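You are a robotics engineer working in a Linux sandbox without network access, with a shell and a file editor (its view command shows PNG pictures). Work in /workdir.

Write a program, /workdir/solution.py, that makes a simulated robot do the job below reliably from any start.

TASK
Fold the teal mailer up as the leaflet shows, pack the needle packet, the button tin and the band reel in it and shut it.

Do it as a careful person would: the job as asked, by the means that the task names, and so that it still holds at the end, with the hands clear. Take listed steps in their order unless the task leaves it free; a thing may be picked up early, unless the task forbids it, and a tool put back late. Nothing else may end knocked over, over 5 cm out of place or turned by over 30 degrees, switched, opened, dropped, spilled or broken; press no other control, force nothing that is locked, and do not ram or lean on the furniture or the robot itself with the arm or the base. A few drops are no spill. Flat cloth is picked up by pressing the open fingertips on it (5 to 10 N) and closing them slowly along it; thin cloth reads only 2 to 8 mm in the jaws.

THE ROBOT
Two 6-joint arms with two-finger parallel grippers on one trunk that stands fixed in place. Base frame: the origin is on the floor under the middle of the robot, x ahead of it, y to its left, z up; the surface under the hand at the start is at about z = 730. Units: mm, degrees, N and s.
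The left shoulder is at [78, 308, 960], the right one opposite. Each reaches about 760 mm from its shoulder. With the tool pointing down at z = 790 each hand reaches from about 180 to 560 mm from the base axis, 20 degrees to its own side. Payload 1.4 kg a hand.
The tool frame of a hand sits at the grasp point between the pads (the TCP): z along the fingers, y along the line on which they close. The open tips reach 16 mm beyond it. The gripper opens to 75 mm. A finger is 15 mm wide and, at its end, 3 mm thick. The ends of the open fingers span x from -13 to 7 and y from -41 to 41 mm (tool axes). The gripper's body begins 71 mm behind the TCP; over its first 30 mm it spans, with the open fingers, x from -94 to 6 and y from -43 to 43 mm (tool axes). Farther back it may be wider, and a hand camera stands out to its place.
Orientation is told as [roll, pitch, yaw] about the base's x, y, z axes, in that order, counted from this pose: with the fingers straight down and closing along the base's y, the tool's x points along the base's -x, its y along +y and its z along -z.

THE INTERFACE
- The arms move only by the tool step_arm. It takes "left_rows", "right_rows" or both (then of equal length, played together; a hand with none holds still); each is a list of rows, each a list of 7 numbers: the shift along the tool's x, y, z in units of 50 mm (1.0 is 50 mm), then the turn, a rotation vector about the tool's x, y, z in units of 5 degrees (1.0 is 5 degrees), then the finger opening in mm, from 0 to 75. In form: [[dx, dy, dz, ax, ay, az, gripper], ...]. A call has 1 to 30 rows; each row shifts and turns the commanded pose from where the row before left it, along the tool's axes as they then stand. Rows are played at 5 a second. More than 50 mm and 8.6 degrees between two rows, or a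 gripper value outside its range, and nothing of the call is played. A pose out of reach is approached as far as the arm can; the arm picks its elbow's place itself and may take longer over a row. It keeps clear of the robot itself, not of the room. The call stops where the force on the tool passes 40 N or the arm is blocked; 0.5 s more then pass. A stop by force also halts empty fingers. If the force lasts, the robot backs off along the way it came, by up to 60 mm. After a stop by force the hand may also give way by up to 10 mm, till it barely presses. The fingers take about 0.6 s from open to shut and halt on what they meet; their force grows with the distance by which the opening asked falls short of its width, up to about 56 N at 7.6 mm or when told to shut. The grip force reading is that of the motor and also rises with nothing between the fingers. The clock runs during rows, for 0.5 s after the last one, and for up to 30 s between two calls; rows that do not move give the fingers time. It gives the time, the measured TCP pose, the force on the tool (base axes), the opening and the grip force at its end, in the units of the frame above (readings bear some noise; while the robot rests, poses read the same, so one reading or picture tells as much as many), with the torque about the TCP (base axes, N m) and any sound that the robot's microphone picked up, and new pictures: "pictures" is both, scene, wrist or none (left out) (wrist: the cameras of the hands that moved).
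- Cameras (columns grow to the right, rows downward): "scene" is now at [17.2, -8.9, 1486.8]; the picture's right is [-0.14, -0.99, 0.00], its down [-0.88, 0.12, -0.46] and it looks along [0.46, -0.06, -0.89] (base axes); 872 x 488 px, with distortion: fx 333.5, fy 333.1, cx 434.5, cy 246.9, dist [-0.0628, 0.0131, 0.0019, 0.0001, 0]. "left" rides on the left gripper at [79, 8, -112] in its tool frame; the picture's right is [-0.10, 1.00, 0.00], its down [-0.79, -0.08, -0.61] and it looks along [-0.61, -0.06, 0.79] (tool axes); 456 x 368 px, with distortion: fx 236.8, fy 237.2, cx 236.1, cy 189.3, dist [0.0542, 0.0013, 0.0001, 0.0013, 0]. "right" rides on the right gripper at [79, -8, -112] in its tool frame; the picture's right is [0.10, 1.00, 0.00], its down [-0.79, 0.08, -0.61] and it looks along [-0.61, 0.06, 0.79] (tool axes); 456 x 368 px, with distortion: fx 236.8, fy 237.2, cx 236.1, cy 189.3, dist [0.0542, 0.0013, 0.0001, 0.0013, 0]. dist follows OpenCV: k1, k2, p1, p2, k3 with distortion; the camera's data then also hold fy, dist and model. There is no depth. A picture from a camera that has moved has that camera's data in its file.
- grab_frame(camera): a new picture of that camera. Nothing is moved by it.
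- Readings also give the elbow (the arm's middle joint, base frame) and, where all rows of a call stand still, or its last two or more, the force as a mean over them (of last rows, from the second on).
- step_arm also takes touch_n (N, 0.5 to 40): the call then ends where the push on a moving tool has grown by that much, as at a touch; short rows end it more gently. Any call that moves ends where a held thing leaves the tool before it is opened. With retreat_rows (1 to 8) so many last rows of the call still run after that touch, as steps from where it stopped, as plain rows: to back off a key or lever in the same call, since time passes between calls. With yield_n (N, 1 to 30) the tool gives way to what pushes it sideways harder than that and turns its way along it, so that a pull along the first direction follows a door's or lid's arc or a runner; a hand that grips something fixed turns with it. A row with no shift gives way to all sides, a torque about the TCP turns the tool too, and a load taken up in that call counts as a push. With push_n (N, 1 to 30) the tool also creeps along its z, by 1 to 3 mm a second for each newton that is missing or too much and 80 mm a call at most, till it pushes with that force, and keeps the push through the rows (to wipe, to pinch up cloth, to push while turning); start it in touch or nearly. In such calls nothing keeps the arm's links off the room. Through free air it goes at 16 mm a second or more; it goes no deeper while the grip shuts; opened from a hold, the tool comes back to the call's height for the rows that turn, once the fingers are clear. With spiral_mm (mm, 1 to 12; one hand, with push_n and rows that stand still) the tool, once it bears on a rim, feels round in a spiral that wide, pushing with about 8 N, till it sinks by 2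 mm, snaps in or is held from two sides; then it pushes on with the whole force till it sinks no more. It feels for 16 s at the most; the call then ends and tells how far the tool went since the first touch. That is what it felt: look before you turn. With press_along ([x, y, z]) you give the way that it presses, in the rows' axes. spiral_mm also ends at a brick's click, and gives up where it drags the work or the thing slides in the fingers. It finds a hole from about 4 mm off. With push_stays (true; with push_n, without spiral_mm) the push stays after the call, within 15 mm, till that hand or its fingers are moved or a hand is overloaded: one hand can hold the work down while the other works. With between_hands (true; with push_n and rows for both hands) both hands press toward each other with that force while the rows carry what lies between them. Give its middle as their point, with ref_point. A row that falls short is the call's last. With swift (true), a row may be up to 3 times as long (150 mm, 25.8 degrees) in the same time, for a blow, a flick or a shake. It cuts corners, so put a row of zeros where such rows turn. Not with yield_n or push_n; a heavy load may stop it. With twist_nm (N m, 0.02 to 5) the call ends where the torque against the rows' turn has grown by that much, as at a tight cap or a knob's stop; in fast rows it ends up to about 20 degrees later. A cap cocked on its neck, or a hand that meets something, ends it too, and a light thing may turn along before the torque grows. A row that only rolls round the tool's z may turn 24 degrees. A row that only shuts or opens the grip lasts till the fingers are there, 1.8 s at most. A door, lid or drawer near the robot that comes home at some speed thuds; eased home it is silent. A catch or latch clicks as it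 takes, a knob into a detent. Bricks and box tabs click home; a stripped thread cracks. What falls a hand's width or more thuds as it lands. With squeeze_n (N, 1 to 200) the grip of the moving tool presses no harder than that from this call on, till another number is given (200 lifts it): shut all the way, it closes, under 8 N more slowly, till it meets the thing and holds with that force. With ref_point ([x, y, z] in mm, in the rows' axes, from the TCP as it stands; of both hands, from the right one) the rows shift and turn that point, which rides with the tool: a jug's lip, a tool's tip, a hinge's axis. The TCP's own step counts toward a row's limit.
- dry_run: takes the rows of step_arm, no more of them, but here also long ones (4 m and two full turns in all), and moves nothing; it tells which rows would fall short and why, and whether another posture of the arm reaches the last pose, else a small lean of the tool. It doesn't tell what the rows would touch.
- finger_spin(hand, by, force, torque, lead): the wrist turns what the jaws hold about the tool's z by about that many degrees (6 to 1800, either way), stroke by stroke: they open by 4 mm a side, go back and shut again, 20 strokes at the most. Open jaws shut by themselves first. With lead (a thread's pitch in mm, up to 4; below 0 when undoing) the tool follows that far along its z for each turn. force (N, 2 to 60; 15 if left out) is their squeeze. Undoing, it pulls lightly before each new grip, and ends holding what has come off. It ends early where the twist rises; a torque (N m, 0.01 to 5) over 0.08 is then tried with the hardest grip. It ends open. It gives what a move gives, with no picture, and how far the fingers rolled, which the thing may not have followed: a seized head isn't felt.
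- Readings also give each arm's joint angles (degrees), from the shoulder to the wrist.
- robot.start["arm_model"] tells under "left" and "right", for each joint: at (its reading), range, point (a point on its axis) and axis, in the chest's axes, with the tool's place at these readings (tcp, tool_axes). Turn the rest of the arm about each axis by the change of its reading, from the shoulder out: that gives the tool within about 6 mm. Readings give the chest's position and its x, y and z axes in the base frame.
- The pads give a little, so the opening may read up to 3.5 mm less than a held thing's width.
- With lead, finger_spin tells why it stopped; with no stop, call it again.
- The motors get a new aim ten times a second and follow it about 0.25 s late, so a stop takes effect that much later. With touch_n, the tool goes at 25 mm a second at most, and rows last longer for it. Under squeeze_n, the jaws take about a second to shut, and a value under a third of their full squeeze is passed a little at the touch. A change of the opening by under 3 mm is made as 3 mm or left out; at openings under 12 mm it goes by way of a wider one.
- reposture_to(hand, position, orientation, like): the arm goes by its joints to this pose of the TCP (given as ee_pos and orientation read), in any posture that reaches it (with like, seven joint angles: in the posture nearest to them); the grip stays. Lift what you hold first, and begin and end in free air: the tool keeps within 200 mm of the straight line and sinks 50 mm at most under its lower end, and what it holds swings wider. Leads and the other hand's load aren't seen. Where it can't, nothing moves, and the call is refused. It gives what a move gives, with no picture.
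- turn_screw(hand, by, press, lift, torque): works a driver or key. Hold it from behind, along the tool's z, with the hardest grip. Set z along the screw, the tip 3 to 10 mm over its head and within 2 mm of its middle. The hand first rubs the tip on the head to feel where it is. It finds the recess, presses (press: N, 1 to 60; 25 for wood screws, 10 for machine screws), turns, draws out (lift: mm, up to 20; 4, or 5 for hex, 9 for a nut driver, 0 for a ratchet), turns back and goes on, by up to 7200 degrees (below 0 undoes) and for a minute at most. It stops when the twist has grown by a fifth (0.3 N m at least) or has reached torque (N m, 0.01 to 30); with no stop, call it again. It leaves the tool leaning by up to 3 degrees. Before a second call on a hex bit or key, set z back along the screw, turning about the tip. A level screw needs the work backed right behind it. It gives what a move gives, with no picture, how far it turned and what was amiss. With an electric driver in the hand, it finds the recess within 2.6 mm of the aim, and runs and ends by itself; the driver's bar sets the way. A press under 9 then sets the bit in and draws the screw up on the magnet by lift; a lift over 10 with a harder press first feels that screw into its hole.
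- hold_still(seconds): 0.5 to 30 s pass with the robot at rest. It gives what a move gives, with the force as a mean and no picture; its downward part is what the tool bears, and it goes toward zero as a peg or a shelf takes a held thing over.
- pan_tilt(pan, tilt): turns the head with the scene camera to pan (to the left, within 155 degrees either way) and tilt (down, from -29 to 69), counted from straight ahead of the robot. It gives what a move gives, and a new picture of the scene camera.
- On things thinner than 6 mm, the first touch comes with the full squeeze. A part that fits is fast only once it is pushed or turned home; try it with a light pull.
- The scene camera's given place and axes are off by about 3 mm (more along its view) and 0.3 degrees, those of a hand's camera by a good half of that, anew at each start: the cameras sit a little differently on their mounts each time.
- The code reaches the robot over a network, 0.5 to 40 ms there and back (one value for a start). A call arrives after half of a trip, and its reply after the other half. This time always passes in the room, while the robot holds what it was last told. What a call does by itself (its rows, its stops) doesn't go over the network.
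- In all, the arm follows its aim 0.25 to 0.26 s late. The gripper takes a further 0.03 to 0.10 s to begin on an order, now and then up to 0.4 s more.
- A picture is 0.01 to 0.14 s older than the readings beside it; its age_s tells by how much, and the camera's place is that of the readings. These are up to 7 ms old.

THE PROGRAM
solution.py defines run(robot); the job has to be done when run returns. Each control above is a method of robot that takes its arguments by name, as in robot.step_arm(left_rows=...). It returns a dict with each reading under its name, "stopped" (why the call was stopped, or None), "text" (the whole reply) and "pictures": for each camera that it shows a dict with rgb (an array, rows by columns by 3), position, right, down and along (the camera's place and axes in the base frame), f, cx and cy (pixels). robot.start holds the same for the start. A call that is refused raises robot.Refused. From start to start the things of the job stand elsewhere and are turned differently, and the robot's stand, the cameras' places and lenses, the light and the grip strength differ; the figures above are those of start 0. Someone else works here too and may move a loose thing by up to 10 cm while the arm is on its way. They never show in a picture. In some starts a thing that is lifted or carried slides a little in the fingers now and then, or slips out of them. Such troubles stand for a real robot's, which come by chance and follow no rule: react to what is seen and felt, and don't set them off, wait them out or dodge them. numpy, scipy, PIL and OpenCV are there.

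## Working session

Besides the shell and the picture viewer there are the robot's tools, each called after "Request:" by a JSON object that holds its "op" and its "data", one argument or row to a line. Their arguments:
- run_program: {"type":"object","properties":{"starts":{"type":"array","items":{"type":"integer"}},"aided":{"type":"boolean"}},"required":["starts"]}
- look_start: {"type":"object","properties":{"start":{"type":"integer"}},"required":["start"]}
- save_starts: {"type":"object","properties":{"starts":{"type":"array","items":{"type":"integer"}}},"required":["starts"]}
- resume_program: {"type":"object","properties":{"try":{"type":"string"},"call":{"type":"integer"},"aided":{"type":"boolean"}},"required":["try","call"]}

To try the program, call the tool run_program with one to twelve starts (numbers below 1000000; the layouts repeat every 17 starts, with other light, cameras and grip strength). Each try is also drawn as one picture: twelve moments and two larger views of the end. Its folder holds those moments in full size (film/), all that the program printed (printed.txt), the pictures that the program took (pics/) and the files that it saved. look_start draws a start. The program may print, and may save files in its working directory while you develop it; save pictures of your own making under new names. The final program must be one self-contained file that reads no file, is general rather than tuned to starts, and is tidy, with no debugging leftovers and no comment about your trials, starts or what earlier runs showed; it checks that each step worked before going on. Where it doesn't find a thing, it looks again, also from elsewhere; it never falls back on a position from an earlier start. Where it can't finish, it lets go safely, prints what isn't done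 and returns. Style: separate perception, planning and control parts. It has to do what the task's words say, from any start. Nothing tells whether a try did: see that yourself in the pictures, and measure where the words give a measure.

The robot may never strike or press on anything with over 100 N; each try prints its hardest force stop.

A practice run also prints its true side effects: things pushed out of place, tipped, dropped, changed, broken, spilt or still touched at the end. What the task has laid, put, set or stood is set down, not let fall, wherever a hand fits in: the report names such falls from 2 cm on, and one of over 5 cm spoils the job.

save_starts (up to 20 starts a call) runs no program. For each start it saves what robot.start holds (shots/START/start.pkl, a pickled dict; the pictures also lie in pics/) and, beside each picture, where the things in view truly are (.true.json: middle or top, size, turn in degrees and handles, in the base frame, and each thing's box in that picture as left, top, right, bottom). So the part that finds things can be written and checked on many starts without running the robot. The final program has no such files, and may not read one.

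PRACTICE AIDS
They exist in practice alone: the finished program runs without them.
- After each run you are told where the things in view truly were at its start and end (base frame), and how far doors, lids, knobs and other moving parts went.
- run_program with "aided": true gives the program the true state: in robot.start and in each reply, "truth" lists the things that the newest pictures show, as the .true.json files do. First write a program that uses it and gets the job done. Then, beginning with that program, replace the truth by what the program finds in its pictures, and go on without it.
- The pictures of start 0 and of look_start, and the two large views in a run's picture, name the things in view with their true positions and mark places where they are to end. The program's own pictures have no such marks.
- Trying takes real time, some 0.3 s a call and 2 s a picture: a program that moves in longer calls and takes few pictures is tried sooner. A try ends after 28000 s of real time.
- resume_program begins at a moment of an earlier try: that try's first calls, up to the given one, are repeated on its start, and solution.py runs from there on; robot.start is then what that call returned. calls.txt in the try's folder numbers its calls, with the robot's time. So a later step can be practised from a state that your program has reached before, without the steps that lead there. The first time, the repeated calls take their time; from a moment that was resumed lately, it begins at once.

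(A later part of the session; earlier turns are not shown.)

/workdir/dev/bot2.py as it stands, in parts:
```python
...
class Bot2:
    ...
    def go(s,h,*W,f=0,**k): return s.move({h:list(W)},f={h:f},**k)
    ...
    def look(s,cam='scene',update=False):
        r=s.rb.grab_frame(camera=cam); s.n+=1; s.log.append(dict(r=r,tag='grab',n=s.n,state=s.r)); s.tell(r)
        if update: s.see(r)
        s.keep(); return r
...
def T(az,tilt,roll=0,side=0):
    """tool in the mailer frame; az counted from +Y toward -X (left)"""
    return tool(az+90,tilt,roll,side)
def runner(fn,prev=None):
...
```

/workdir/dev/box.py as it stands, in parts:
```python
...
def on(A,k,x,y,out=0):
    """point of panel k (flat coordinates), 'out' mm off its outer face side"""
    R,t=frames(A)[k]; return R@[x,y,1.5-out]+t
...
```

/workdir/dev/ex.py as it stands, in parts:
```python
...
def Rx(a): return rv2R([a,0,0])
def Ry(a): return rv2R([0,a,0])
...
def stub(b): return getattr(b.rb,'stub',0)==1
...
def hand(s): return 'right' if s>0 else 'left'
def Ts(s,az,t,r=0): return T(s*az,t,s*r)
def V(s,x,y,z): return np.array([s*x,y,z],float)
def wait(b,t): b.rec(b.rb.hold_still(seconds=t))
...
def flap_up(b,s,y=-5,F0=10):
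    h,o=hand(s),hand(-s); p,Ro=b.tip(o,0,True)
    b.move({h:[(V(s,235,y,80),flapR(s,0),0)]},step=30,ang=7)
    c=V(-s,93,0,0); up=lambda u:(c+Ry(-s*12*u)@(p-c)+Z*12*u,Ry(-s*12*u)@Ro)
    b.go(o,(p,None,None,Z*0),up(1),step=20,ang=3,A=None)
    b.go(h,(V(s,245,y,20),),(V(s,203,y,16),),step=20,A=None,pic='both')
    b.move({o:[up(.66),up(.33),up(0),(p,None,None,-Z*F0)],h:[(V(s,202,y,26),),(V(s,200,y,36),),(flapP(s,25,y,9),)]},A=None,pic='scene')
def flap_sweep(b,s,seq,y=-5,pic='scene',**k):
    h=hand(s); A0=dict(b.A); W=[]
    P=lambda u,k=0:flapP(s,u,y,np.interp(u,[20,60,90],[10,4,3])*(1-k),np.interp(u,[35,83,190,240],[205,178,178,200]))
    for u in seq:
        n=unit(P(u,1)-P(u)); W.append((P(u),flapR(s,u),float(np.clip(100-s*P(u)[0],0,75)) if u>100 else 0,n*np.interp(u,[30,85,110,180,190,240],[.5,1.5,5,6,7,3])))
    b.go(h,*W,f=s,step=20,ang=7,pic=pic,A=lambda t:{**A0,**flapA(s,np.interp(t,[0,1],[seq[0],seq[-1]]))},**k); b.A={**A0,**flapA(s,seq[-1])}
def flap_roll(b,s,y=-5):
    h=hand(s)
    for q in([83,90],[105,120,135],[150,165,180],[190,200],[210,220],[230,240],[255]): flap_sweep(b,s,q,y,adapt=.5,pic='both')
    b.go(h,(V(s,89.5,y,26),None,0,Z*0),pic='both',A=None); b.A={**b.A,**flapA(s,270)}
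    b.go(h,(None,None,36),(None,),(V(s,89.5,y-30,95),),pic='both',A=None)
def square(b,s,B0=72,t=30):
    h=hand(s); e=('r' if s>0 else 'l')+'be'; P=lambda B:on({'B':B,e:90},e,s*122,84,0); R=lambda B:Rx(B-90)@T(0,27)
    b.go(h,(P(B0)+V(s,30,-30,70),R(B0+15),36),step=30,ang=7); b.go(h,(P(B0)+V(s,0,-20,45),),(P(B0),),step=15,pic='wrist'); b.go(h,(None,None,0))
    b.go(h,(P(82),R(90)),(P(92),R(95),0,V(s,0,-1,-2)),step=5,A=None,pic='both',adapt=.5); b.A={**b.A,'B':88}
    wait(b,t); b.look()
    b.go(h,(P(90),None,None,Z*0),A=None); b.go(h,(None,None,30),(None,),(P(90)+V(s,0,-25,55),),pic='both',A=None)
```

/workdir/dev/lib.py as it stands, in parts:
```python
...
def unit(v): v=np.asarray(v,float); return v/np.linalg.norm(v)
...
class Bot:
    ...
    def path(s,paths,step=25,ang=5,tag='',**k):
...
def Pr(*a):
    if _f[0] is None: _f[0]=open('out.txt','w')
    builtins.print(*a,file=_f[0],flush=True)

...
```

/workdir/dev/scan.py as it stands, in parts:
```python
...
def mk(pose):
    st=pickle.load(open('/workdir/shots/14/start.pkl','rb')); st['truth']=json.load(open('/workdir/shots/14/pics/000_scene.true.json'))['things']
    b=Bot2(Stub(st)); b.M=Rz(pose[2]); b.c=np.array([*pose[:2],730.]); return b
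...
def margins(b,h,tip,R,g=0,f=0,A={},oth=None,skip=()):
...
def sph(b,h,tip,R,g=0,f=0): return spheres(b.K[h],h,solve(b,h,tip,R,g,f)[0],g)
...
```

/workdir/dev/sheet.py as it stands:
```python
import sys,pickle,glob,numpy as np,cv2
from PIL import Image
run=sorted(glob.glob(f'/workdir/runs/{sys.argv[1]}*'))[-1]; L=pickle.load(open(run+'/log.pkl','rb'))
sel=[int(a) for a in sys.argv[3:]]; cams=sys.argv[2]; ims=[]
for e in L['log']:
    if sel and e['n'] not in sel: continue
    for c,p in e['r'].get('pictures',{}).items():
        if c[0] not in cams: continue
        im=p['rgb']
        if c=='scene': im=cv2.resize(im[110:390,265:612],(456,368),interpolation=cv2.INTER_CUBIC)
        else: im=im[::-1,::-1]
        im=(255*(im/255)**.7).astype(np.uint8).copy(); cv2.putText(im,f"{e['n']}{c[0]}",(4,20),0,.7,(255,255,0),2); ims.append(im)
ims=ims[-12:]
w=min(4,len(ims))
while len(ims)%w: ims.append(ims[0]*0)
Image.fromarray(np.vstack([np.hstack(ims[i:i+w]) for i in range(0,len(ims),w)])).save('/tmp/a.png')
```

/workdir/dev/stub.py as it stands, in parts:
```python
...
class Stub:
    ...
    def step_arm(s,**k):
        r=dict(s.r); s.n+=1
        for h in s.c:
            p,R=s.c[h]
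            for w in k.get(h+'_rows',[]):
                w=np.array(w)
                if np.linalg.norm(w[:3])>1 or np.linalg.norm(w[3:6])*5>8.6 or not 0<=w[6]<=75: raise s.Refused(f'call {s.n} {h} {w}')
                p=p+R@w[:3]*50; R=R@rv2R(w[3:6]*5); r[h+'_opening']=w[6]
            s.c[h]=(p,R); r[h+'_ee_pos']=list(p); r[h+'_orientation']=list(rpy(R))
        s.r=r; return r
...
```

```bash
cd /workdir; cat runs/041*/out.txt; python3 dev/sheet.py 041 r
```

```text
#144 r tip [120.8   3.3 110.5] err [0.8 0.4 0.6] F [0.1 0.1 0.4] o 36.0
#145 r tip [91.  32.2 40.2] err [ 1.  -0.7  0.3] F [-0.3  0.6 -1.3] o 36.0
      [ 0. -1.  2.] 0.0 tilt 0 B=68 F=89 lbe=85 lfe=94 rbe=86 rfe=94
#146 r tip [90.1 31.9 39.8] err [ 0.1 -0.9 -0.1] F [-0.1  0.5 -1.1] o 2.1
#147 r tip [88.  24.6 35.6] err [-2.   3.6  5.3] F [-0.2 -0.1 -3.5] o 2.1
      [ 1. -1.  1.] -1.0 tilt 0 B=76 F=89 lbe=85 lfe=94 rbe=89 rfe=94
      [ 1. -1.  1.] -1.0 tilt 0 B=77 F=89 lbe=85 lfe=94 rbe=89 rfe=94
#150 r tip [89.8 25.8 36.5] err [-0.2  3.8  5. ] F [ 0.1 -0.9  1.4] o 2.1
#151 r tip [91.1 -1.6 87.2] err [1.1 1.4 0.7] F [ 0.4 -1.   2.2] o 30.1
      [ 1. -1.  2.] -1.0 tilt 0 B=76 F=89 lbe=85 lfe=94 rbe=86 rfe=94
      [ 1. -1.  1.] -1.0 tilt 0 B=76 F=89 lbe=85 lfe=94 rbe=86 rfe=94
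#154 r tip [236.2  -6.4  80.2] err [ 1.2 -1.4  0.2] F [-0.1  0.5  0.5] o 0.0
#155 l tip [-45.2 -56.5  46.5] err [-2.5 -1.5 -2.8] F [-0.6 -0.1  3. ] o 2.1
#156 r tip [204.9  -4.2  14.9] err [ 1.9  0.8 -1.1] F [-2.   0.8 -1.2] o 0.0
      [-2.9 -4.1 27. ] -1.0 tilt 11 B=76 F=86 lbe=85 lfe=94 lo=6 lt=2 rbe=86 rfe=94
#157 l tip [-37.6 -54.8  23.9] err [-1.6  0.2 -2.1] F [  0.4  -0.1 -11.2] o 2.1
#157 r tip [200.5  -3.8  37.9] err [ 2.2  1.2 -2.7] F [-1.5 -0.1 -0.6] o 0.0
      [-1. -0.  2.] 0.0 tilt 0 B=76 F=90 lbe=85 lfe=94 lt=1 rbe=86 rfe=94 ri=8 ro=17 rt=9
#158 r tip [118.9  -4.   91.8] err [-0.6  1.   4.7] F [-3.1  1.  -2. ] o 0.0
      [-1. -0.  2.] 0.0 tilt 0 B=76 F=90 lbe=85 lfe=94 rbe=86 rfe=94 ri=6 ro=70 rt=7
#159 r tip [93.4 -6.6 89.2] err [-2.6 -1.6  2.7] F [-3.4  1.3 -2.3] o 0.0
      [-1. -0.  2.] 0.0 tilt 0 B=76 F=90 lbe=85 lfe=94 lt=1 rbe=89 rfe=94 ri=4 ro=87 rt=5
#160 r tip [75.2 -8.6 83.1] err [-4.4 -3.6  0.9] F [-2.8  1.  -4.9] o 19.9
      [-1. -0.  1.] 0.0 tilt 0 B=76 F=90 lbe=85 lfe=94 lt=1 rbe=92 rfe=94 ri=11 ro=90 rt=36
#161 r tip [71.  -7.4 66. ] err [-0.  -2.4 -1.5] F [ 0.6  1.7 -8.8] o 28.1
      [-1. -0.  1.] 0.0 tilt 0 B=76 F=90 lbe=85 lfe=94 lt=1 rbe=96 rfe=94 ri=36 ro=90 rt=68
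#162 r tip [73.  -7.5 60.6] err [ 6.3 -2.5 -0.1] F [ 2.1  1.4 -8.1] o 33.3
      [-1. -0.  1.] 0.0 tilt 0 B=76 F=90 lbe=85 lfe=94 lt=1 rbe=95 rfe=94 ri=60 ro=90 rt=66
#163 r tip [70.1 -4.  45.2] err [ 7.6  1.  -3.4] F [ 2.   1.5 -6.6] o 36.5
      [-1. -0.  1.] 0.0 tilt 0 B=76 F=90 lbe=85 lfe=94 lt=1 rbe=89 rfe=94 ri=90 ro=88 rt=59
#164 r tip [67.7 -1.2 34.9] err [2.8 3.8 0.9] F [ 1.2  1.5 -6. ] o 36.5
      [-1. -0.  1.] 0.0 tilt 0 B=77 F=90 lbe=85 lfe=94 lt=1 rbe=89 rfe=94 ri=98 ro=89 rt=56
#165 r tip [69.4 -0.3 32.8] err [-4.1  4.7  3.3] F [ 1.7  1.6 -6.5] o 26.7
      [0. 0. 1.] 0.0 tilt 0 B=77 F=90 lbe=85 lfe=94 lt=1 rbe=89 rfe=93 ri=101 ro=89 rt=55
#166 r tip [88.1 -1.  31.7] err [-1.4  4.   5.6] F [-1.1  2.2 -7.5] o 8.1
      [0. 0. 1.] 0.0 tilt 0 B=77 F=90 lbe=85 lfe=94 lt=1 rbe=90 rfe=90 ri=123 ro=90 rt=57
#167 r tip [ 89.7 -33.5  95.1] err [0.2 1.5 0.1] F [ 0.3 -0.6  1.8] o 36.1
      [0. 0. 2.] 0.0 tilt 0 B=77 F=90 lbe=85 lfe=94 lt=1 rbe=86 rfe=90 ri=63 ro=50 rt=34
```

View /tmp/a.png

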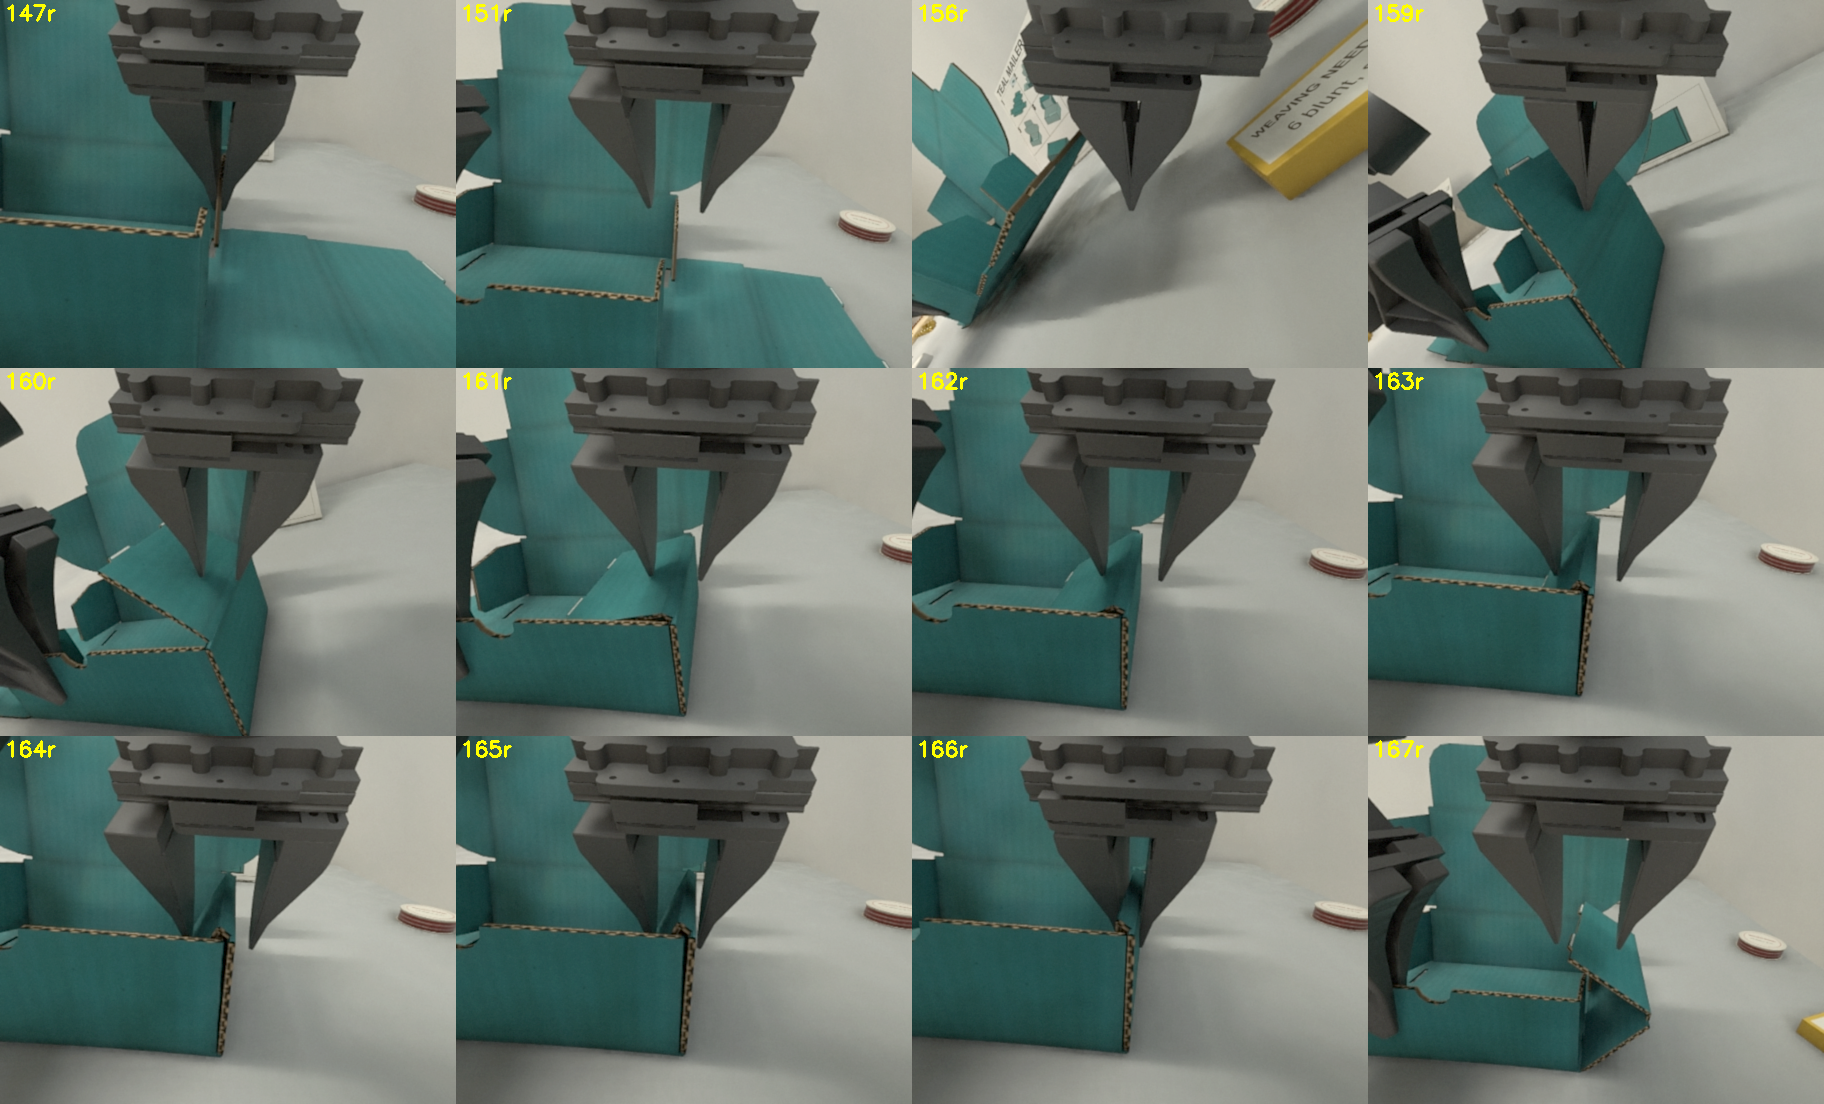

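```bash
cd /workdir/dev; python3 - <<'E'
s=open('ex.py').read()
s=s[:s.index('def square(b')]+'''def square(b,s,B0=78,B1=93,t=30):
    h=hand(s); P=lambda B:on({'B':B},'B',s*58,240); R=lambda B:Rx(B-90)@Ts(s,90,70,0)
    b.go(h,(P(B0)+V(s,110,-10,0),R(B0),75),(P(B0)+V(s,60,0,15),),(P(B0),),step=25,ang=7,pic='wrist'); b.go(h,(None,None,0),A=None)
    b.go(h,(P(B1),R(B1)),step=10,A=None,pic='both'); b.A={**b.A,'B':88}
    wait(b,t); b.look()
    b.go(h,(P(88),R(88),60),(None,),(P(88)+V(s,50,0,15),),(P(88)+V(s,110,-10,0),),pic='both',A=None)
'''
open('ex.py','w').write(s)
E
cat > ../solution.py <<'E'
import sys; sys.path.insert(0,'/workdir/dev')
from ex import *
def main(b):
    b.A={'B':68,'F':90,'lfe':94,'rfe':94,'lbe':85,'rbe':85}
    b.go('right',([200,27,150],T(80,50,60),0),step=30,ang=7)
    square(b,1); wait(b,10); b.look()
    b.go('right',([220,20,140],T(50,40,0,20),0),step=30,ang=7)
    flap_up(b,1)
    flap_sweep(b,1,[45,55,65,75]); flap_roll(b,1)
run=runner(main,('037_start14',143))
E
cd ..; python3 dev/stub.py 037:143
```

```text
^^^^^
  File "/workdir/dev/bot2.py", line 103, in go
    def go(s,h,*W,f=0,**k): return s.move({h:list(W)},f={h:f},**k)
  File "/workdir/dev/bot2.py", line 52, in move
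    q=s.inv(h,pi,Ri,q); Q[h].append((q,gi,F0+(F1-F0)*i/n,Ri@s.tipoff(h,ff,gi)))
  File "/workdir/dev/bot2.py", line 27, in inv
    if e>1 or (q<K.rng[:,0]+2).any() or (q>K.rng[:,1]-2).any(): raise ValueError(f'unreachable {h} {p} {q} {e}')
ValueError: unreachable right [ 488.6 -187.5  918.8] [ -4.1  50.4  62.6  86.   19.3 -95.9] 0.014852742939498134

last #144 r tip [199.5  27.8 149.1] err [-0.5  0.8 -0.9] F [ 1.6 -0.4  2.3] o 0.0
```

```bash
cd /workdir/dev; python3 - <<'E'
from scan import *
b=mk((410,0,-90))
A0={'F':90,'lfe':90,'rfe':90,'lbe':88,'rbe':88}
oth=sph(b,'left',V(-1,35,-55,26),Ts(-1,90,32),3)
for nm,x,y in(('wing',108,178),('tuck',58,240)):
  for t in(35,45,55,65,75):
    o=[]
    for B,dx,g in((78,55,75),(78,0,75),(70,0,3),(93,0,3)):
        R=Rx(B-90)@T(90,t); p=on({'B':B},'B',x,y)-R[:,2]*dx
        m=margins(b,'right',p,R,g,0,{**A0,'B':B},oth,skip=() if g>3 else ('rw','Lid','Tk')); k=min(m,key=m.get); o.append((round(m[k]),k))
    print(nm,t,o)
E
```

```text
wing 35 [(-1, 'j4'), (22, 'j4'), (-99, 'ik'), (69, 'ext')]
wing 45 [(10, 'j4'), (32, 'j4'), (-7, 'j4'), (68, 'j5')]
wing 55 [(16, 'j4'), (41, 'j4'), (11, 'j4'), (52, 'j5')]
wing 65 [(18, 'j4'), (34, 'j5'), (23, 'j4'), (36, 'j5')]
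wing 75 [(10, 'j4'), (19, 'j5'), (18, 'j5'), (21, 'j5')]
tuck 35 [(-99, 'ik'), (-99, 'ik'), (-99, 'ik'), (55, 'j4')]
tuck 45 [(-99, 'ik'), (12, 'j4'), (-99, 'ik'), (64, 'ext')]
tuck 55 [(4, 'j4'), (29, 'ext'), (-99, 'ik'), (56, 'j5')]
tuck 65 [(19, 'j4'), (35, 'j5'), (8, 'ext'), (40, 'j5')]
tuck 75 [(19, 'j5'), (21, 'j5'), (19, 'j5'), (26, 'j5')]
```

```bash
cd /workdir/dev; python3 - <<'E'
s=open('ex.py').read()
s=s[:s.index('def square(b')]+'''def square(b,s,B0=78,B1=93,t=30):
    h=hand(s); P=lambda B:on({'B':B},'B',s*105,176); R=lambda B:Rx(B-90)@Ts(s,90,60,0)
    b.go(h,(P(B0)-R(B0)[:,2]*48,R(B0+3),75),(P(B0),),step=25,ang=7,pic='wrist'); b.go(h,(None,None,0),A=None)
    b.go(h,(P(B1),R(B1-1)),step=10,A=None,pic='both'); b.A={**b.A,'B':88}
    wait(b,t); b.look()
    b.go(h,(P(88),R(88),50),(None,),(P(88)-R(88)[:,2]*55,),pic='both',A=None)
'''
open('ex.py','w').write(s)
E
cat > ../solution.py <<'E'
import sys; sys.path.insert(0,'/workdir/dev')
from ex import *
def main(b):
    b.A={'B':68,'F':90,'lfe':94,'rfe':94,'lbe':85,'rbe':85}
    b.go('right',([190,50,120],T(90,50,40),0),step=30,ang=7)
    square(b,1); wait(b,10); b.look()
    b.go('right',([210,20,120],T(50,40,0,20),0),step=30,ang=7)
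    flap_up(b,1)
    flap_sweep(b,1,[45,55,65,75]); flap_roll(b,1)
run=runner(main,('037_start14',143))
E
cd ..; python3 dev/stub.py 037:143
```

```text
   near before 165 1 {'r:rt': (6, 0), 'r:ri': (6, 0)}
last #167 r tip [ 88.3 -37.4  91.7] err [-1.2 -2.4 -3.3] F [0.1 0.  1. ] o 36.0
```

Request:
{"op": "resume_program", "data": {
  "try": "037_start14",
  "call": 143,
  "aided": true
}}

```text
start 14: the program ran to its end; ended at 408 s after 24 calls; force stops 0; side effects: parcel front is still touched; picture: runs/042_start14/film.png
truly, at the start (base frame, mm): teal mailer middle [373.0, -12.0, 731.0], turned -94.0 degrees; needle packet middle [395.0, -305.0, 738.0], turned -67.0 degrees; teal mailer inside top [377.0, -13.0, 733.0], turned -94.0 degrees; button tin middle [302.0, 300.0, 738.0], turned -44.0 degrees; band reel middle [483.0, -226.0, 738.0], turned -127.0 degrees; teal mailer left front ear middle [298.0, 108.0, 731.0], turned to -0.0 degrees (shut 90.0, open 0.0); teal mailer left outer wall middle [382.0, 112.0, 731.0], turned to -0.0 degrees (shut 90.0, open 0.0); teal mailer front wall middle [288.0, -6.0, 731.0], turned to 0.0 degrees (shut 90.0, open 0.0); teal mailer left wall top middle [385.0, 147.0, 731.0], turned to 0.0 degrees (shut 90.0, open 0.0); teal mailer left inner wall middle [388.0, 181.0, 731.0], turned to 0.0 degrees (shut 90.0, open 0.0); teal mailer left back ear middle [465.0, 95.0, 731.0], turned to 0.0 degrees (shut 90.0, open 0.0); teal mailer back wall middle [458.0, -19.0, 731.0], turned to -0.0 degrees (shut 90.0, open 0.0); teal mailer right front ear middle [280.0, -119.0, 731.0], turned to -0.0 degrees (shut 90.0, open 0.0); teal mailer right outer wall middle [363.0, -137.0, 731.0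], turned to -0.0 degrees (shut 90.0, open 0.0); teal mailer left lid wing middle [550.0, 79.0, 731.0], turned to 0.0 degrees (shut 90.0, open 0.0); teal mailer lid middle [542.0, -26.0, 731.0], turned to -0.0 degrees (shut 90.0, open 0.0)
truly, at the end (base frame, mm): teal mailer middle [407.0, -2.0, 732.0], turned -91.0 degrees; needle packet middle [403.0, -317.0, 738.0], turned -67.0 degrees; button tin middle [302.0, 300.0, 738.0], turned -44.0 degrees; band reel middle [544.0, -326.0, 738.0], turned -123.0 degrees; teal mailer front wall middle [353.0, -1.0, 763.0], turned to 89.7 degrees (shut 90.0, open 0.0); teal mailer left front ear middle [379.0, 87.0, 762.0], turned to 93.9 degrees (shut 90.0, open 0.0); teal mailer right inner wall middle [404.0, -111.0, 804.0], turned to 56.5 degrees (shut 90.0, open 0.0); teal mailer right front ear middle [375.0, -92.0, 762.0], turned to 89.5 degrees (shut 90.0, open 0.0); teal mailer right wall top middle [404.0, -137.0, 783.0], turned to 38.4 degrees (shut 90.0, open 0.0); teal mailer right outer wall middle [404.0, -116.0, 756.0], turned to 49.6 degrees (shut 90.0, open 0.0); teal mailer left back ear middle [445.0, 89.0, 765.0], turned to 85.1 degrees (shut 90.0, open 0.0); teal mailer left outer wall middle [410.0, 123.0, 732.0], turned to 0.7 degrees (shut 90.0, open 0.0); teal mailer right back ear middle [441.0, -95.0, 765.0], turned to 85.6 degrees (shut 90.0, open 0.0); teal mailer right lid wing middle [479.0, -109.0, 845.0], turned to 0.5 degrees (shut 90.0, open 0.0); teal mailer back wall middle [467.0, -4.0, 763.0], turned to 79.5 degrees (shut 90.0, open 0.0); teal mailer left wall top middle [411.0, 158.0, 732.0], turned to 1.2 degrees (shut 90.0, open 0.0)
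truly, parts that move: teal mailer left front ear turns from 90 (shut) to 0 (open) degrees: -0 at the start, -0 to 94 on the way, 93.9 at the end; teal mailer left outer wall turns from 90 (shut) to 0 (open) degrees: -0 at the start, -0 to 6.5 on the way, 0.7 at the end; teal mailer front wall turns from 90 (shut) to 0 (open) degrees: 0 at the start, 0 to 89.7 on the way, 89.7 at the end; teal mailer left wall top turns from 90 (shut) to 0 (open) degrees: 0 at the start, -0.5 to 2.4 on the way, 1.2 at the end; teal mailer left inner wall turns from 90 (shut) to 0 (open) degrees: 0 at the start, 0 to 0.6 on the way, 0.6 at the end; teal mailer left back ear turns from 90 (shut) to 0 (open) degrees: 0 at the start, 0 to 85.2 on the way, 85.1 at the end; teal mailer back wall turns from 90 (shut) to 0 (open) degrees: -0 at the start, -0 to 90.7 on the way, 79.5 at the end; teal mailer right front ear turns from 90 (shut) to 0 (open) degrees: -0 at the start, -0 to 94.5 on the way, 89.5 at the end
```

```bash
cd /workdir; cat runs/042*/out.txt
```

```text
#144 r tip [191.9  50.7 118.7] err [ 1.9  0.7 -1.3] F [-1.2  0.  -0.5] o 0.0
#145 r tip [106.   78.8 119.1] err [ 1.  -0.6 -1.7] F [-1.   0.3 -0.7] o 75.0
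      [ 0. -1.  2.] 0.0 tilt 0 B=68 F=89 lbe=85 lfe=94 rbe=86 rfe=94
#146 r tip [106.2  77.1 122.4] err [ 1.2 -2.3  1.5] F [-1.   0.5 -0.7] o 2.1
#147 r tip [106.   50.5 124.2] err [1.  2.9 0.9] F [-1.  -0.  -1.2] o 2.1
      [ 0. -1.  2.] 0.0 tilt 0 B=90 F=89 lbe=85 lfe=94 lw=51 Lid=2 rbe=86 rfe=94
      [ 0. -1.  2.] 0.0 tilt 0 B=91 F=90 lbe=85 lfe=94 lw=51 Lid=2 rbe=86 rfe=94
#150 r tip [152.8  58.9 148.4] err [ 0.2 -0.3 -2.5] F [0.9 0.1 1.8] o 49.8
      [ 0. -1.  2.] 0.0 tilt 0 B=81 F=89 lbe=85 lfe=94 lw=51 Lid=1 rbe=86 rfe=94
      [0. 0. 2.] 0.0 tilt 0 B=81 F=89 lbe=85 lfe=94 lw=51 Lid=1 rbe=86 rfe=94
#153 r tip [210.2  19.4 121. ] err [ 0.2 -0.6  1. ] F [ 0.1  0.5 -0.6] o 0.0
#154 r tip [235.5  -6.2  79.8] err [ 0.5 -1.2 -0.2] F [-0.4  0.5  0.2] o 0.0
#155 l tip [-45.  -56.4  46.4] err [-2.4 -1.4 -2.8] F [-1.5 -0.6  3.6] o 2.1
#156 r tip [205.4  -3.8  14.6] err [ 2.4  1.2 -1.4] F [-2.2  0.6 -1.3] o 0.0
      [-3.9 -4.1 27. ] 0.0 tilt 11 B=80 F=86 lbe=85 lfe=94 lw=51 lo=6 lt=2 rfe=94
#157 l tip [-38.1 -55.5  23.8] err [-2.1 -0.5 -2.2] F [  0.3  -0.1 -10.8] o 2.1
#157 r tip [200.5  -4.1  37.1] err [ 2.2  0.9 -3.6] F [-1.  -0.7 -0.3] o 0.0
      [-1. -1.  2.] 0.0 tilt 0 B=79 F=90 lbe=85 lfe=94 lt=1 rbe=86 rfe=94 ri=8 ro=16 rt=8
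#158 r tip [119.5  -3.7  91.8] err [-0.   1.3  4.7] F [-3.5  1.  -2.4] o 0.0
      [-1. -1.  2.] 0.0 tilt 0 B=79 F=90 lbe=85 lfe=94 rbe=86 rfe=94 ri=6 ro=70 rt=7
#159 r tip [93.  -5.8 88.8] err [-3.  -0.8  2.3] F [-3.8  1.5 -3.1] o 0.0
      [-1. -1.  1.] 0.0 tilt 0 B=79 F=90 lbe=85 lfe=94 lt=1 Lid=1 rbe=89 rfe=94 ri=4 ro=87 rt=5
#160 r tip [77.  -8.4 82.3] err [-2.5 -3.4  0.1] F [-3.5  1.2 -5.8] o 20.3
      [-1. -1.  1.] 0.0 tilt 0 B=79 F=90 lbe=85 lfe=94 lt=1 Lid=1 rbe=91 rfe=94 ri=11 ro=91 rt=33
#161 r tip [73.3 -8.2 64.3] err [ 2.3 -3.2 -3.2] F [ 0.3  1.5 -8.5] o 27.6
      [-1. -1.  1.] 0.0 tilt 0 B=79 F=90 lbe=85 lfe=94 lt=1 rbe=91 rfe=94 ri=41 ro=88 rt=75
#162 r tip [74.9 -7.2 60.6] err [ 8.2 -2.2 -0.1] F [ 1.4  1.5 -8.4] o 33.7
      [-1. -1.  1.] 0.0 tilt 0 B=79 F=90 lbe=85 lfe=94 lt=1 rbe=91 rfe=94 ri=54 ro=88 rt=74
#163 r tip [69.9 -3.7 44. ] err [ 7.5  1.3 -4.7] F [ 2.   0.7 -4.9] o 36.8
      [-1. -1.  1.] 0.0 tilt 0 B=79 F=90 lbe=85 lfe=94 lt=1 rbe=89 rfe=94 ri=81 ro=88 rt=70
#164 r tip [68.9 -2.  34.9] err [4. 3. 1.] F [ 1.1  0.8 -4.4] o 36.8
      [-1. -1.  1.] 0.0 tilt 0 B=79 F=90 lbe=85 lfe=94 lt=1 rbe=89 rfe=93 ri=89 ro=89 rt=67
#165 r tip [71.7 -1.6 32.3] err [-1.8  3.4  2.8] F [ 1.2  1.2 -5.6] o 27.0
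      [-1. -1.  1.] 0.0 tilt 0 B=79 F=90 lbe=85 lfe=94 lt=1 rbe=89 rfe=92 ri=94 ro=89 rt=67
#166 r tip [87.8 -1.7 30.9] err [-1.7  3.3  4.9] F [-1.   2.5 -7.6] o 8.4
      [-1. -1.  1.] 0.0 tilt 0 B=80 F=90 lbe=85 lfe=94 lt=1 rbe=90 rfe=90 ri=112 ro=90 rt=68
#167 r tip [ 89.8 -33.6  95. ] err [ 0.3  1.4 -0. ] F [ 0.3 -0.7  2. ] o 36.4
      [-1. -1.  2.] 0.0 tilt 0 B=80 F=90 lbe=85 lfe=94 lt=1 rbe=86 rfe=90 ri=56 ro=50 rt=38
```

```bash
cd /workdir; cat > solution.py <<'E'
import sys; sys.path.insert(0,'/workdir/dev')
from ex import *
def main(b):
    b.A=None; h='right'
    b.go(h,(None,None,18),(None,),squeeze_n=12,pic='wrist'); b.go(h,(V(1,89.5,-5,45),),pic='wrist')
    b.go(h,(None,None,0),pic='wrist')
    for z,F in((40,10),(32,18),(22,24)):
        b.go(h,(V(1,89.5,-5,z),None,0,-Z*F),step=4,pic='wrist')
    Pr(b.r['text'][:900])
    b.go(h,(None,None,None,Z*0),pic='wrist')
    b.go(h,(None,None,36),(None,),(V(1,89.5,-35,95),),pic='both',squeeze_n=200)
run=runner(main,('042_start14',166))
E
python3 - <<'E'
import re
s=open('/workdir/dev/stub.py').read()
s=s.replace("r=dict(s.r); s.n+=1","r=dict(s.r); s.n+=1; r['text']=''")
open('/workdir/dev/stub.py','w').write(s)
E
python3 dev/stub.py 042:166
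```

```text
last #174 r tip [ 83.9 -29.3 109.5] err [-5.6  5.7 14.5] F [-1.1  2.4 -7.1] o 36.0
```

Request:
{"op": "resume_program", "data": {
  "try": "042_start14",
  "call": 166,
  "aided": true
}}

```text
start 14: the program ran to its end; ended at 421 s after 8 calls; force stops 0; side effects: parcel front is still touched; picture: runs/043_start14/film.png
truly, at the start (base frame, mm): teal mailer middle [373.0, -12.0, 731.0], turned -94.0 degrees; needle packet middle [395.0, -305.0, 738.0], turned -67.0 degrees; teal mailer inside top [377.0, -13.0, 733.0], turned -94.0 degrees; button tin middle [302.0, 300.0, 738.0], turned -44.0 degrees; band reel middle [483.0, -226.0, 738.0], turned -127.0 degrees; teal mailer left front ear middle [298.0, 108.0, 731.0], turned to -0.0 degrees (shut 90.0, open 0.0); teal mailer left outer wall middle [382.0, 112.0, 731.0], turned to -0.0 degrees (shut 90.0, open 0.0); teal mailer front wall middle [288.0, -6.0, 731.0], turned to 0.0 degrees (shut 90.0, open 0.0); teal mailer left wall top middle [385.0, 147.0, 731.0], turned to 0.0 degrees (shut 90.0, open 0.0); teal mailer left inner wall middle [388.0, 181.0, 731.0], turned to 0.0 degrees (shut 90.0, open 0.0); teal mailer left back ear middle [465.0, 95.0, 731.0], turned to 0.0 degrees (shut 90.0, open 0.0); teal mailer back wall middle [458.0, -19.0, 731.0], turned to -0.0 degrees (shut 90.0, open 0.0); teal mailer right front ear middle [280.0, -119.0, 731.0], turned to -0.0 degrees (shut 90.0, open 0.0); teal mailer right outer wall middle [363.0, -137.0, 731.0], turned to -0.0 degrees (shut 90.0, open 0.0); teal mailer left lid wing middle [550.0, 79.0, 731.0], turned to 0.0 degrees (shut 90.0, open 0.0); teal mailer lid middle [542.0, -26.0, 731.0],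 turned to -0.0 degrees (shut 90.0, open 0.0)
truly, at the end (base frame, mm): teal mailer middle [407.0, -3.0, 731.0], turned -91.0 degrees; needle packet middle [403.0, -317.0, 738.0], turned -67.0 degrees; button tin middle [302.0, 300.0, 738.0], turned -44.0 degrees; band reel middle [544.0, -326.0, 738.0], turned -123.0 degrees; teal mailer front wall middle [353.0, -1.0, 763.0], turned to 89.7 degrees (shut 90.0, open 0.0); teal mailer left front ear middle [379.0, 86.0, 762.0], turned to 93.9 degrees (shut 90.0, open 0.0); teal mailer right inner wall middle [405.0, -106.0, 798.0], turned to 70.4 degrees (shut 90.0, open 0.0); teal mailer right front ear middle [375.0, -92.0, 762.0], turned to 89.7 degrees (shut 90.0, open 0.0); teal mailer right wall top middle [404.0, -135.0, 785.0], turned to 38.5 degrees (shut 90.0, open 0.0); teal mailer right outer wall middle [405.0, -116.0, 756.0], turned to 51.7 degrees (shut 90.0, open 0.0); teal mailer left back ear middle [445.0, 89.0, 765.0], turned to 85.1 degrees (shut 90.0, open 0.0); teal mailer left outer wall middle [410.0, 122.0, 732.0], turned to 0.7 degrees (shut 90.0, open 0.0); teal mailer right back ear middle [441.0, -95.0, 765.0], turned to 85.6 degrees (shut 90.0, open 0.0); teal mailer right lid wing middle [477.0, -109.0, 846.0], turned to 0.5 degrees (shut 90.0, open 0.0); teal mailer back wall middle [466.0, -4.0, 763.0], turned to 80.4 degrees (shut 90.0, open 0.0); teal mailer left wall top middle [411.0, 157.0, 732.0], turned to 1.2 degrees (shut 90.0, open 0.0)
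truly, parts that move: teal mailer left front ear turns from 90 (shut) to 0 (open) degrees: -0 at the start, -0 to 94 on the way, 93.9 at the end; teal mailer left outer wall turns from 90 (shut) to 0 (open) degrees: -0 at the start, -0 to 6.5 on the way, 0.7 at the end; teal mailer front wall turns from 90 (shut) to 0 (open) degrees: 0 at the start, 0 to 90.1 on the way, 89.7 at the end; teal mailer left wall top turns from 90 (shut) to 0 (open) degrees: 0 at the start, -0.5 to 2.4 on the way, 1.2 at the end; teal mailer left inner wall turns from 90 (shut) to 0 (open) degrees: 0 at the start, 0 to 0.6 on the way, 0.6 at the end; teal mailer left back ear turns from 90 (shut) to 0 (open) degrees: 0 at the start, 0 to 85.2 on the way, 85.1 at the end; teal mailer back wall turns from 90 (shut) to 0 (open) degrees: -0 at the start, -0 to 90.7 on the way, 80.4 at the end; teal mailer right front ear turns from 90 (shut) to 0 (open) degrees: -0 at the start, -0 to 94.5 on the way, 89.7 at the end
```

```bash
cd /workdir; cat runs/043*/out.txt | cut -c1-400
```

```text
#167 r tip [84.  -0.7 29.6] err [-5.5  4.3  3.6] F [ 0.5  0.4 -2.9] o 19.0
      [-1. -1.  1.] 0.0 tilt 0 B=80 F=90 lbe=85 lfe=94 lt=1 rbe=89 rfe=90 ri=105 ro=89 rt=61
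#168 r tip [84.1 -3.1 44.3] err [-5.4  1.9 -0.7] F [ 1.3 -1.4  4.1] o 19.2
      [-1. -1.  2.] 0.0 tilt 0 B=80 F=90 lbe=85 lfe=94 rbe=89 rfe=90 ri=102 ro=89 rt=57
#169 r tip [87.5 -3.3 43.8] err [-2.   1.7 -1.2] F [ 0.5 -1.2  3.3] o 8.8
      [-1. -1.  2.] 0.0 tilt 0 B=80 F=90 lbe=85 lfe=94 lt=1 rbe=90 rfe=90 ri=118 ro=90 rt=61
#170 r tip [88.5 -4.4 42.1] err [-1.   0.6  2.1] F [ -0.3   1.4 -14. ] o 8.4
      [-1. -1.  1.] 0.0 tilt 0 B=80 F=90 lbe=85 lfe=94 lt=1 rbe=90 rfe=90 ri=119 ro=90 rt=61
#171 r tip [89.7 -6.8 39.1] err [ 0.2 -1.8  7.1] F [ -1.1   3.4 -26.8] o 8.4
      [-1. -1.  1.] 0.0 tilt 0 B=80 F=90 lbe=85 lfe=94 lt=1 rbe=90 rfe=90 ri=119 ro=90 rt=61
#172 r tip [92.  -9.6 34.6] err [ 2.5 -4.6 12.6] F [ -1.7   5.2 -37.1] o 8.4
      [-1. -1.  1.] 0.0 tilt 0 B=80 F=90 lbe=85 lfe=94 lt=1 rbe=90 rfe=90 ri=118 ro=90 rt=61
time: 415.2
left_ee_pos: [354.8, 43.2, 765.5]
left_orientation: [-1.8, -32.1, -91.4]
left_wrist_force: [-1.6, 1.5, 11.1]
left_moment: [-0.16, -0.03, -0.01]
left_opening: 2.1
left_grasp_force: 52.5
left_joint angles: [34.3, 33.5, 0.0, 115.6, 13.6, 62.4, -53.3]
left_elbow: [197.0, 207.0, 1180.1]
right_ee_pos: [389.5, -98.6, 777.1]
right_orientation: [0.3, -25.9, -1.4]
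right_wrist_force: [-5.2, -1.5, 37.6]
right_moment: [-0.16, -0.23, -0.08]
right_opening: 8.4
right_grasp_force: 32.6
right_joint angles: [34.2, 29.4, 0.0, 118.4, 10.5, 104.4, 32.7]
right_elbow: [184.0, -215.9, 1190.0]
right joints allow a turn about the tool's z of: [80.0, -160.0]
chest position: [-0.7, 0.1, 959.8]
chest axes: [[1.0, 0.0, 0.0008], [0.0, 1.0, -0.0001], [-0.0008, 0.0001, 1.0]]
head pan, tilt: [-1.2, 57.0]
#173 r tip [87.6 -2.7 42.1] err [-2.   2.3 20.1] F [ -2.3   6.5 -16.7] o 8.3
      [-1. -1.  1.] 0.0 tilt 0 B=81 F=90 lbe=85 lfe=94 lt=1 rbe=90 rfe=90 ri=118 ro=90 rt=61
#174 r tip [ 88.8 -33.6  98. ] err [-0.7  1.4  3. ] F [ 0.3 -0.6  1.4] o 36.3
      [ 0. -1.  1.] 0.0 tilt 0 B=80 F=90 lbe=85 lfe=94 lt=1 rbe=86 rfe=90 ri=70 ro=52 rt=38
```

```bash
cd /workdir; tail -32 runs/036*/out.txt | cut -c1-120; echo; tail -22 runs/027*/out.txt | cut -c1-120; for r in 028 029 030; do echo $r; grep -B1 "B=1[34]" runs/$r*/out.txt | tail -6 | cut -c1-120; done
```

```text
#71 l tip [-51.8 -67.3  48.3] err [-1.8 -1.6 -1.9] F [ 0.8  6.2 -1.7] o 62.4
      [0. 0. 1.] -1.0 tilt 0 B=77 F=77 lbe=-1 lfe=1 Lid=1 rbe=-1
#72 l tip [-52.1 -59.   50.1] err [-2.1 -3.8 -1.4] F [ 1.3  8.1 -4.6] o 58.4
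      [-0.  1.  1.] -1.0 tilt 0 B=77 F=86 lbe=-1 lfe=1 Lid=1 rbe=-1
#73 l tip [-50.6 -88.3  35.6] err [-0.6  1.1 -1.5] F [-0.8 -1.1  2.2] o 71.7
      [-0.  1.  1.] -1.0 tilt 0 B=77 F=48 lfe=1 Lid=1 rbe=-1
#74 l tip [-51.  -97.4  21.1] err [-1.  -0.9 -2.6] F [-0.6 -1.4  2. ] o 71.5
      [-0.  1.  1.] -1.0 tilt 0 B=77 F=42 lfe=1 Lid=1 rbe=-1
#75 r tip [35.7 -0.8 36.6] err [ 1.7 -0.4  1.6] F [-0.8  0.4 -1. ] o 54.3
#76 r tip [175.2  -0.2  53.5] err [ 0.2 -0.2  0.5] F [ 0.6 -0.1  0.1] o 72.2
#77 r tip [180.1  -8.9  -0.3] err [ 5.1 -8.9 -5.3] F [ -0.7   0.4 -23.1] o 72.2
      [-0.  1.  2.] -1.0 tilt 0 B=77 F=42 lfe=1
#79 l tip [ 35.5 -94.9  23.4] err [ 0.5  1.5 -0.3] F [-0.6 -1.2  1.4] o 71.5
      [0. 0. 2.] 0.0 tilt 0 B=77 F=42 lfe=1
#80 l tip [ 36.  -79.7  43.4] err [ 1.  -1.8 -2.1] F [-0.6  0.9  1. ] o 67.8
      [0. 0. 8.] 0.0 tilt 2 B=77 F=57 lfe=1 ri=2 rt=2
#81 l tip [ 33.9 -59.   47.4] err [-1.1 -3.8 -4.2] F [ 0.4  5.2 -2.2] o 58.2
      [-0.  1.  4.] 0.0 tilt 0 B=77 F=85 lfe=1 ri=1 ro=-2
#82 l tip [ 33.2 -47.4  44.8] err [-1.8 -5.2 -5.4] F [ 0.5  5.4 -2.5] o 52.2
      [-0.1  2.   2. ] 0.0 tilt 0 B=77 F=100 lfe=1
#83 l tip [ 33.3 -32.1  42.2] err [-1.7 -2.1 -3.3] F [ 0.1  4.2 -2.1] o 47.5
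      [-0.1  2.   2. ] 0.0 tilt 0 B=77 F=119 lfe=1
#84 l tip [ 33.  -21.1  36.1] err [-2.  -1.6 -1.7] F [ 0.   3.3 -2.3] o 40.7
      [-0.1  2.   2. ] -1.0 tilt 0 B=77 F=135
#85 l tip [ 33.1 -19.7  35.4] err [-1.9 -3.8  1.5] F [ 1.1  5.1 -5.4] o 40.7
      [-0.1  2.   2. ] -1.0 tilt 0 B=77 F=136 lfe=-1 rfe=-1
#87 l tip [ 33.3 -54.4  51.3] err [-1.7  2.6 -0.2] F [-1.3 -2.4  5. ] o 58.7
      [-0.1  3.   2. ] -1.0 tilt 0 B=77 F=91 lfe=-1 rfe=-1
#88 l tip [ 35.  -77.   45.6] err [0.  0.9 0. ] F [-1.  -2.3  3.7] o 67.8
      [-0.1  3.   2. ] -1.0 tilt 0 B=77 F=81 lfe=-1 rfe=-1
#89 l tip [-120.1  -98.8  119.8] err [-0.1  1.2 -0.2] F [-1.5 -1.4  4.3] o 0.0
      [-0.1  3.   2. ] -1.0 tilt 0 B=77 F=81 lfe=-1 rfe=-1

#35 r tip [ 62.4 224.4  43.4] err [ 2.4 -0.4 -0.9] F [-0.2  0.   1.4] o 69.9
      [0. 0. 1.] 1.0 tilt 0 B=18
#36 l tip [-8.7  4.3 35.5] err [ 1.3 -0.7  0.5] F [-0.4 -0.2  0.9] o 70.1
#37 l tip [-172.1   -0.1   49.7] err [-0.1 -0.1 -0.3] F [-0.  -0.1  0.4] o 70.1
#38 l tip [-177.8   -0.6   52.9] err [ 0.2 -0.6 -0.1] F [-0.3 -0.3  1.1] o 70.1
#39 l tip [-179.8   -1.5    2.8] err [-1.8 -1.5 -2.2] F [  0.5   0.2 -19.8] o 69.9
#40 r tip [ 57.2 180.6 133.2] err [1.  9.4 0.3] F [-1.5 -1.3 -1.2] o 64.0
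      [-0.9 -0.5 12. ] 1.0 tilt 4 B=40 li=2 lo=1 lt=1 Lid=7
#41 r tip [ 55.8  96.5 175.5] err [0.8 9.  1.1] F [-0.8 -1.7  0. ] o 61.0
      [0. 0. 8.] 1.0 tilt 3 B=72 lfe=2 li=1 lo=2 Lid=9
#42 r tip [ 56.    2.5 166.5] err [1.  6.  1.2] F [-2.9 -1.6 -2.9] o 61.0
      [0. 0. 3.] 1.0 tilt 1 B=104 lfe=1 li=1 Lid=8
#43 r tip [ 53.2 -70.6 115. ] err [-1.8  4.3  2.7] F [-2.3 -1.9 -5.2] o 61.0
      [0. 0. 2.] 1.0 tilt 0 lfe=1 li=1 Lid=8
#44 r tip [ 53.2 -76.2 107.8] err [-1.8  4.4  2.4] F [-2.2 -1.9 -5.3] o 61.0
      [0. 0. 2.] 1.0 tilt 0 lbe=-1 lfe=1 li=1 Lid=11
#46 r tip [ 54.1  88.5 174.9] err [-0.9  1.   0.6] F [0.2 0.3 0.2] o 61.0
      [0. 0. 2.] 1.0 tilt 0 B=81 lbe=-1 lfe=1 li=1 Lid=1 rbe=-1
#47 r tip [150.4  87.2 189.8] err [ 0.4  1.2 -0.2] F [-0.6 -0.1 -0.2] o 61.0
      [0. 0. 2.] 1.0 tilt 0 B=79 lbe=-1 lfe=1 li=1 Lid=1 rbe=-1
      [0. 0. 2.] 1.0 tilt 0 B=79 lbe=-1 lfe=1 li=1 Lid=1 rbe=-1
028
029
030
```

```bash
cd /workdir; cat > solution.py <<'E'
import sys; sys.path.insert(0,'/workdir/dev')
from ex import *
def main(b):
    b.A=None; s=-1; h='left'
    RF=lambda t:Ts(s,0,t,-90)@Ry(-20); f=-int(np.sign(RF(45)[2,1]))
    P=lambda a:on({'F':a},'F',33,-104,3)
    for a,F in((143,8),(145,14),(147,22),(150,28)):
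        b.go(h,(P(a),None,None,unit([0,.35,-1])*F),f=f,pic='wrist',keep=1)
    wait(b,10); b.look('left')
    b.go(h,(P(140),None,None,Z*0),*[(P(a),RF(np.interp(a,[90,140],[45,35])),60) for a in(130,110,90,65)],f=f,pic='wrist')
run=runner(main,('036_start14',84))
E
python3 dev/stub.py 036:84
```

```text
last #91 l tip [ 35.6 -90.4  50.6] err [  2.6 -12.5   5.1] F [ 1.1  5.4 -4. ] o 60.0
```

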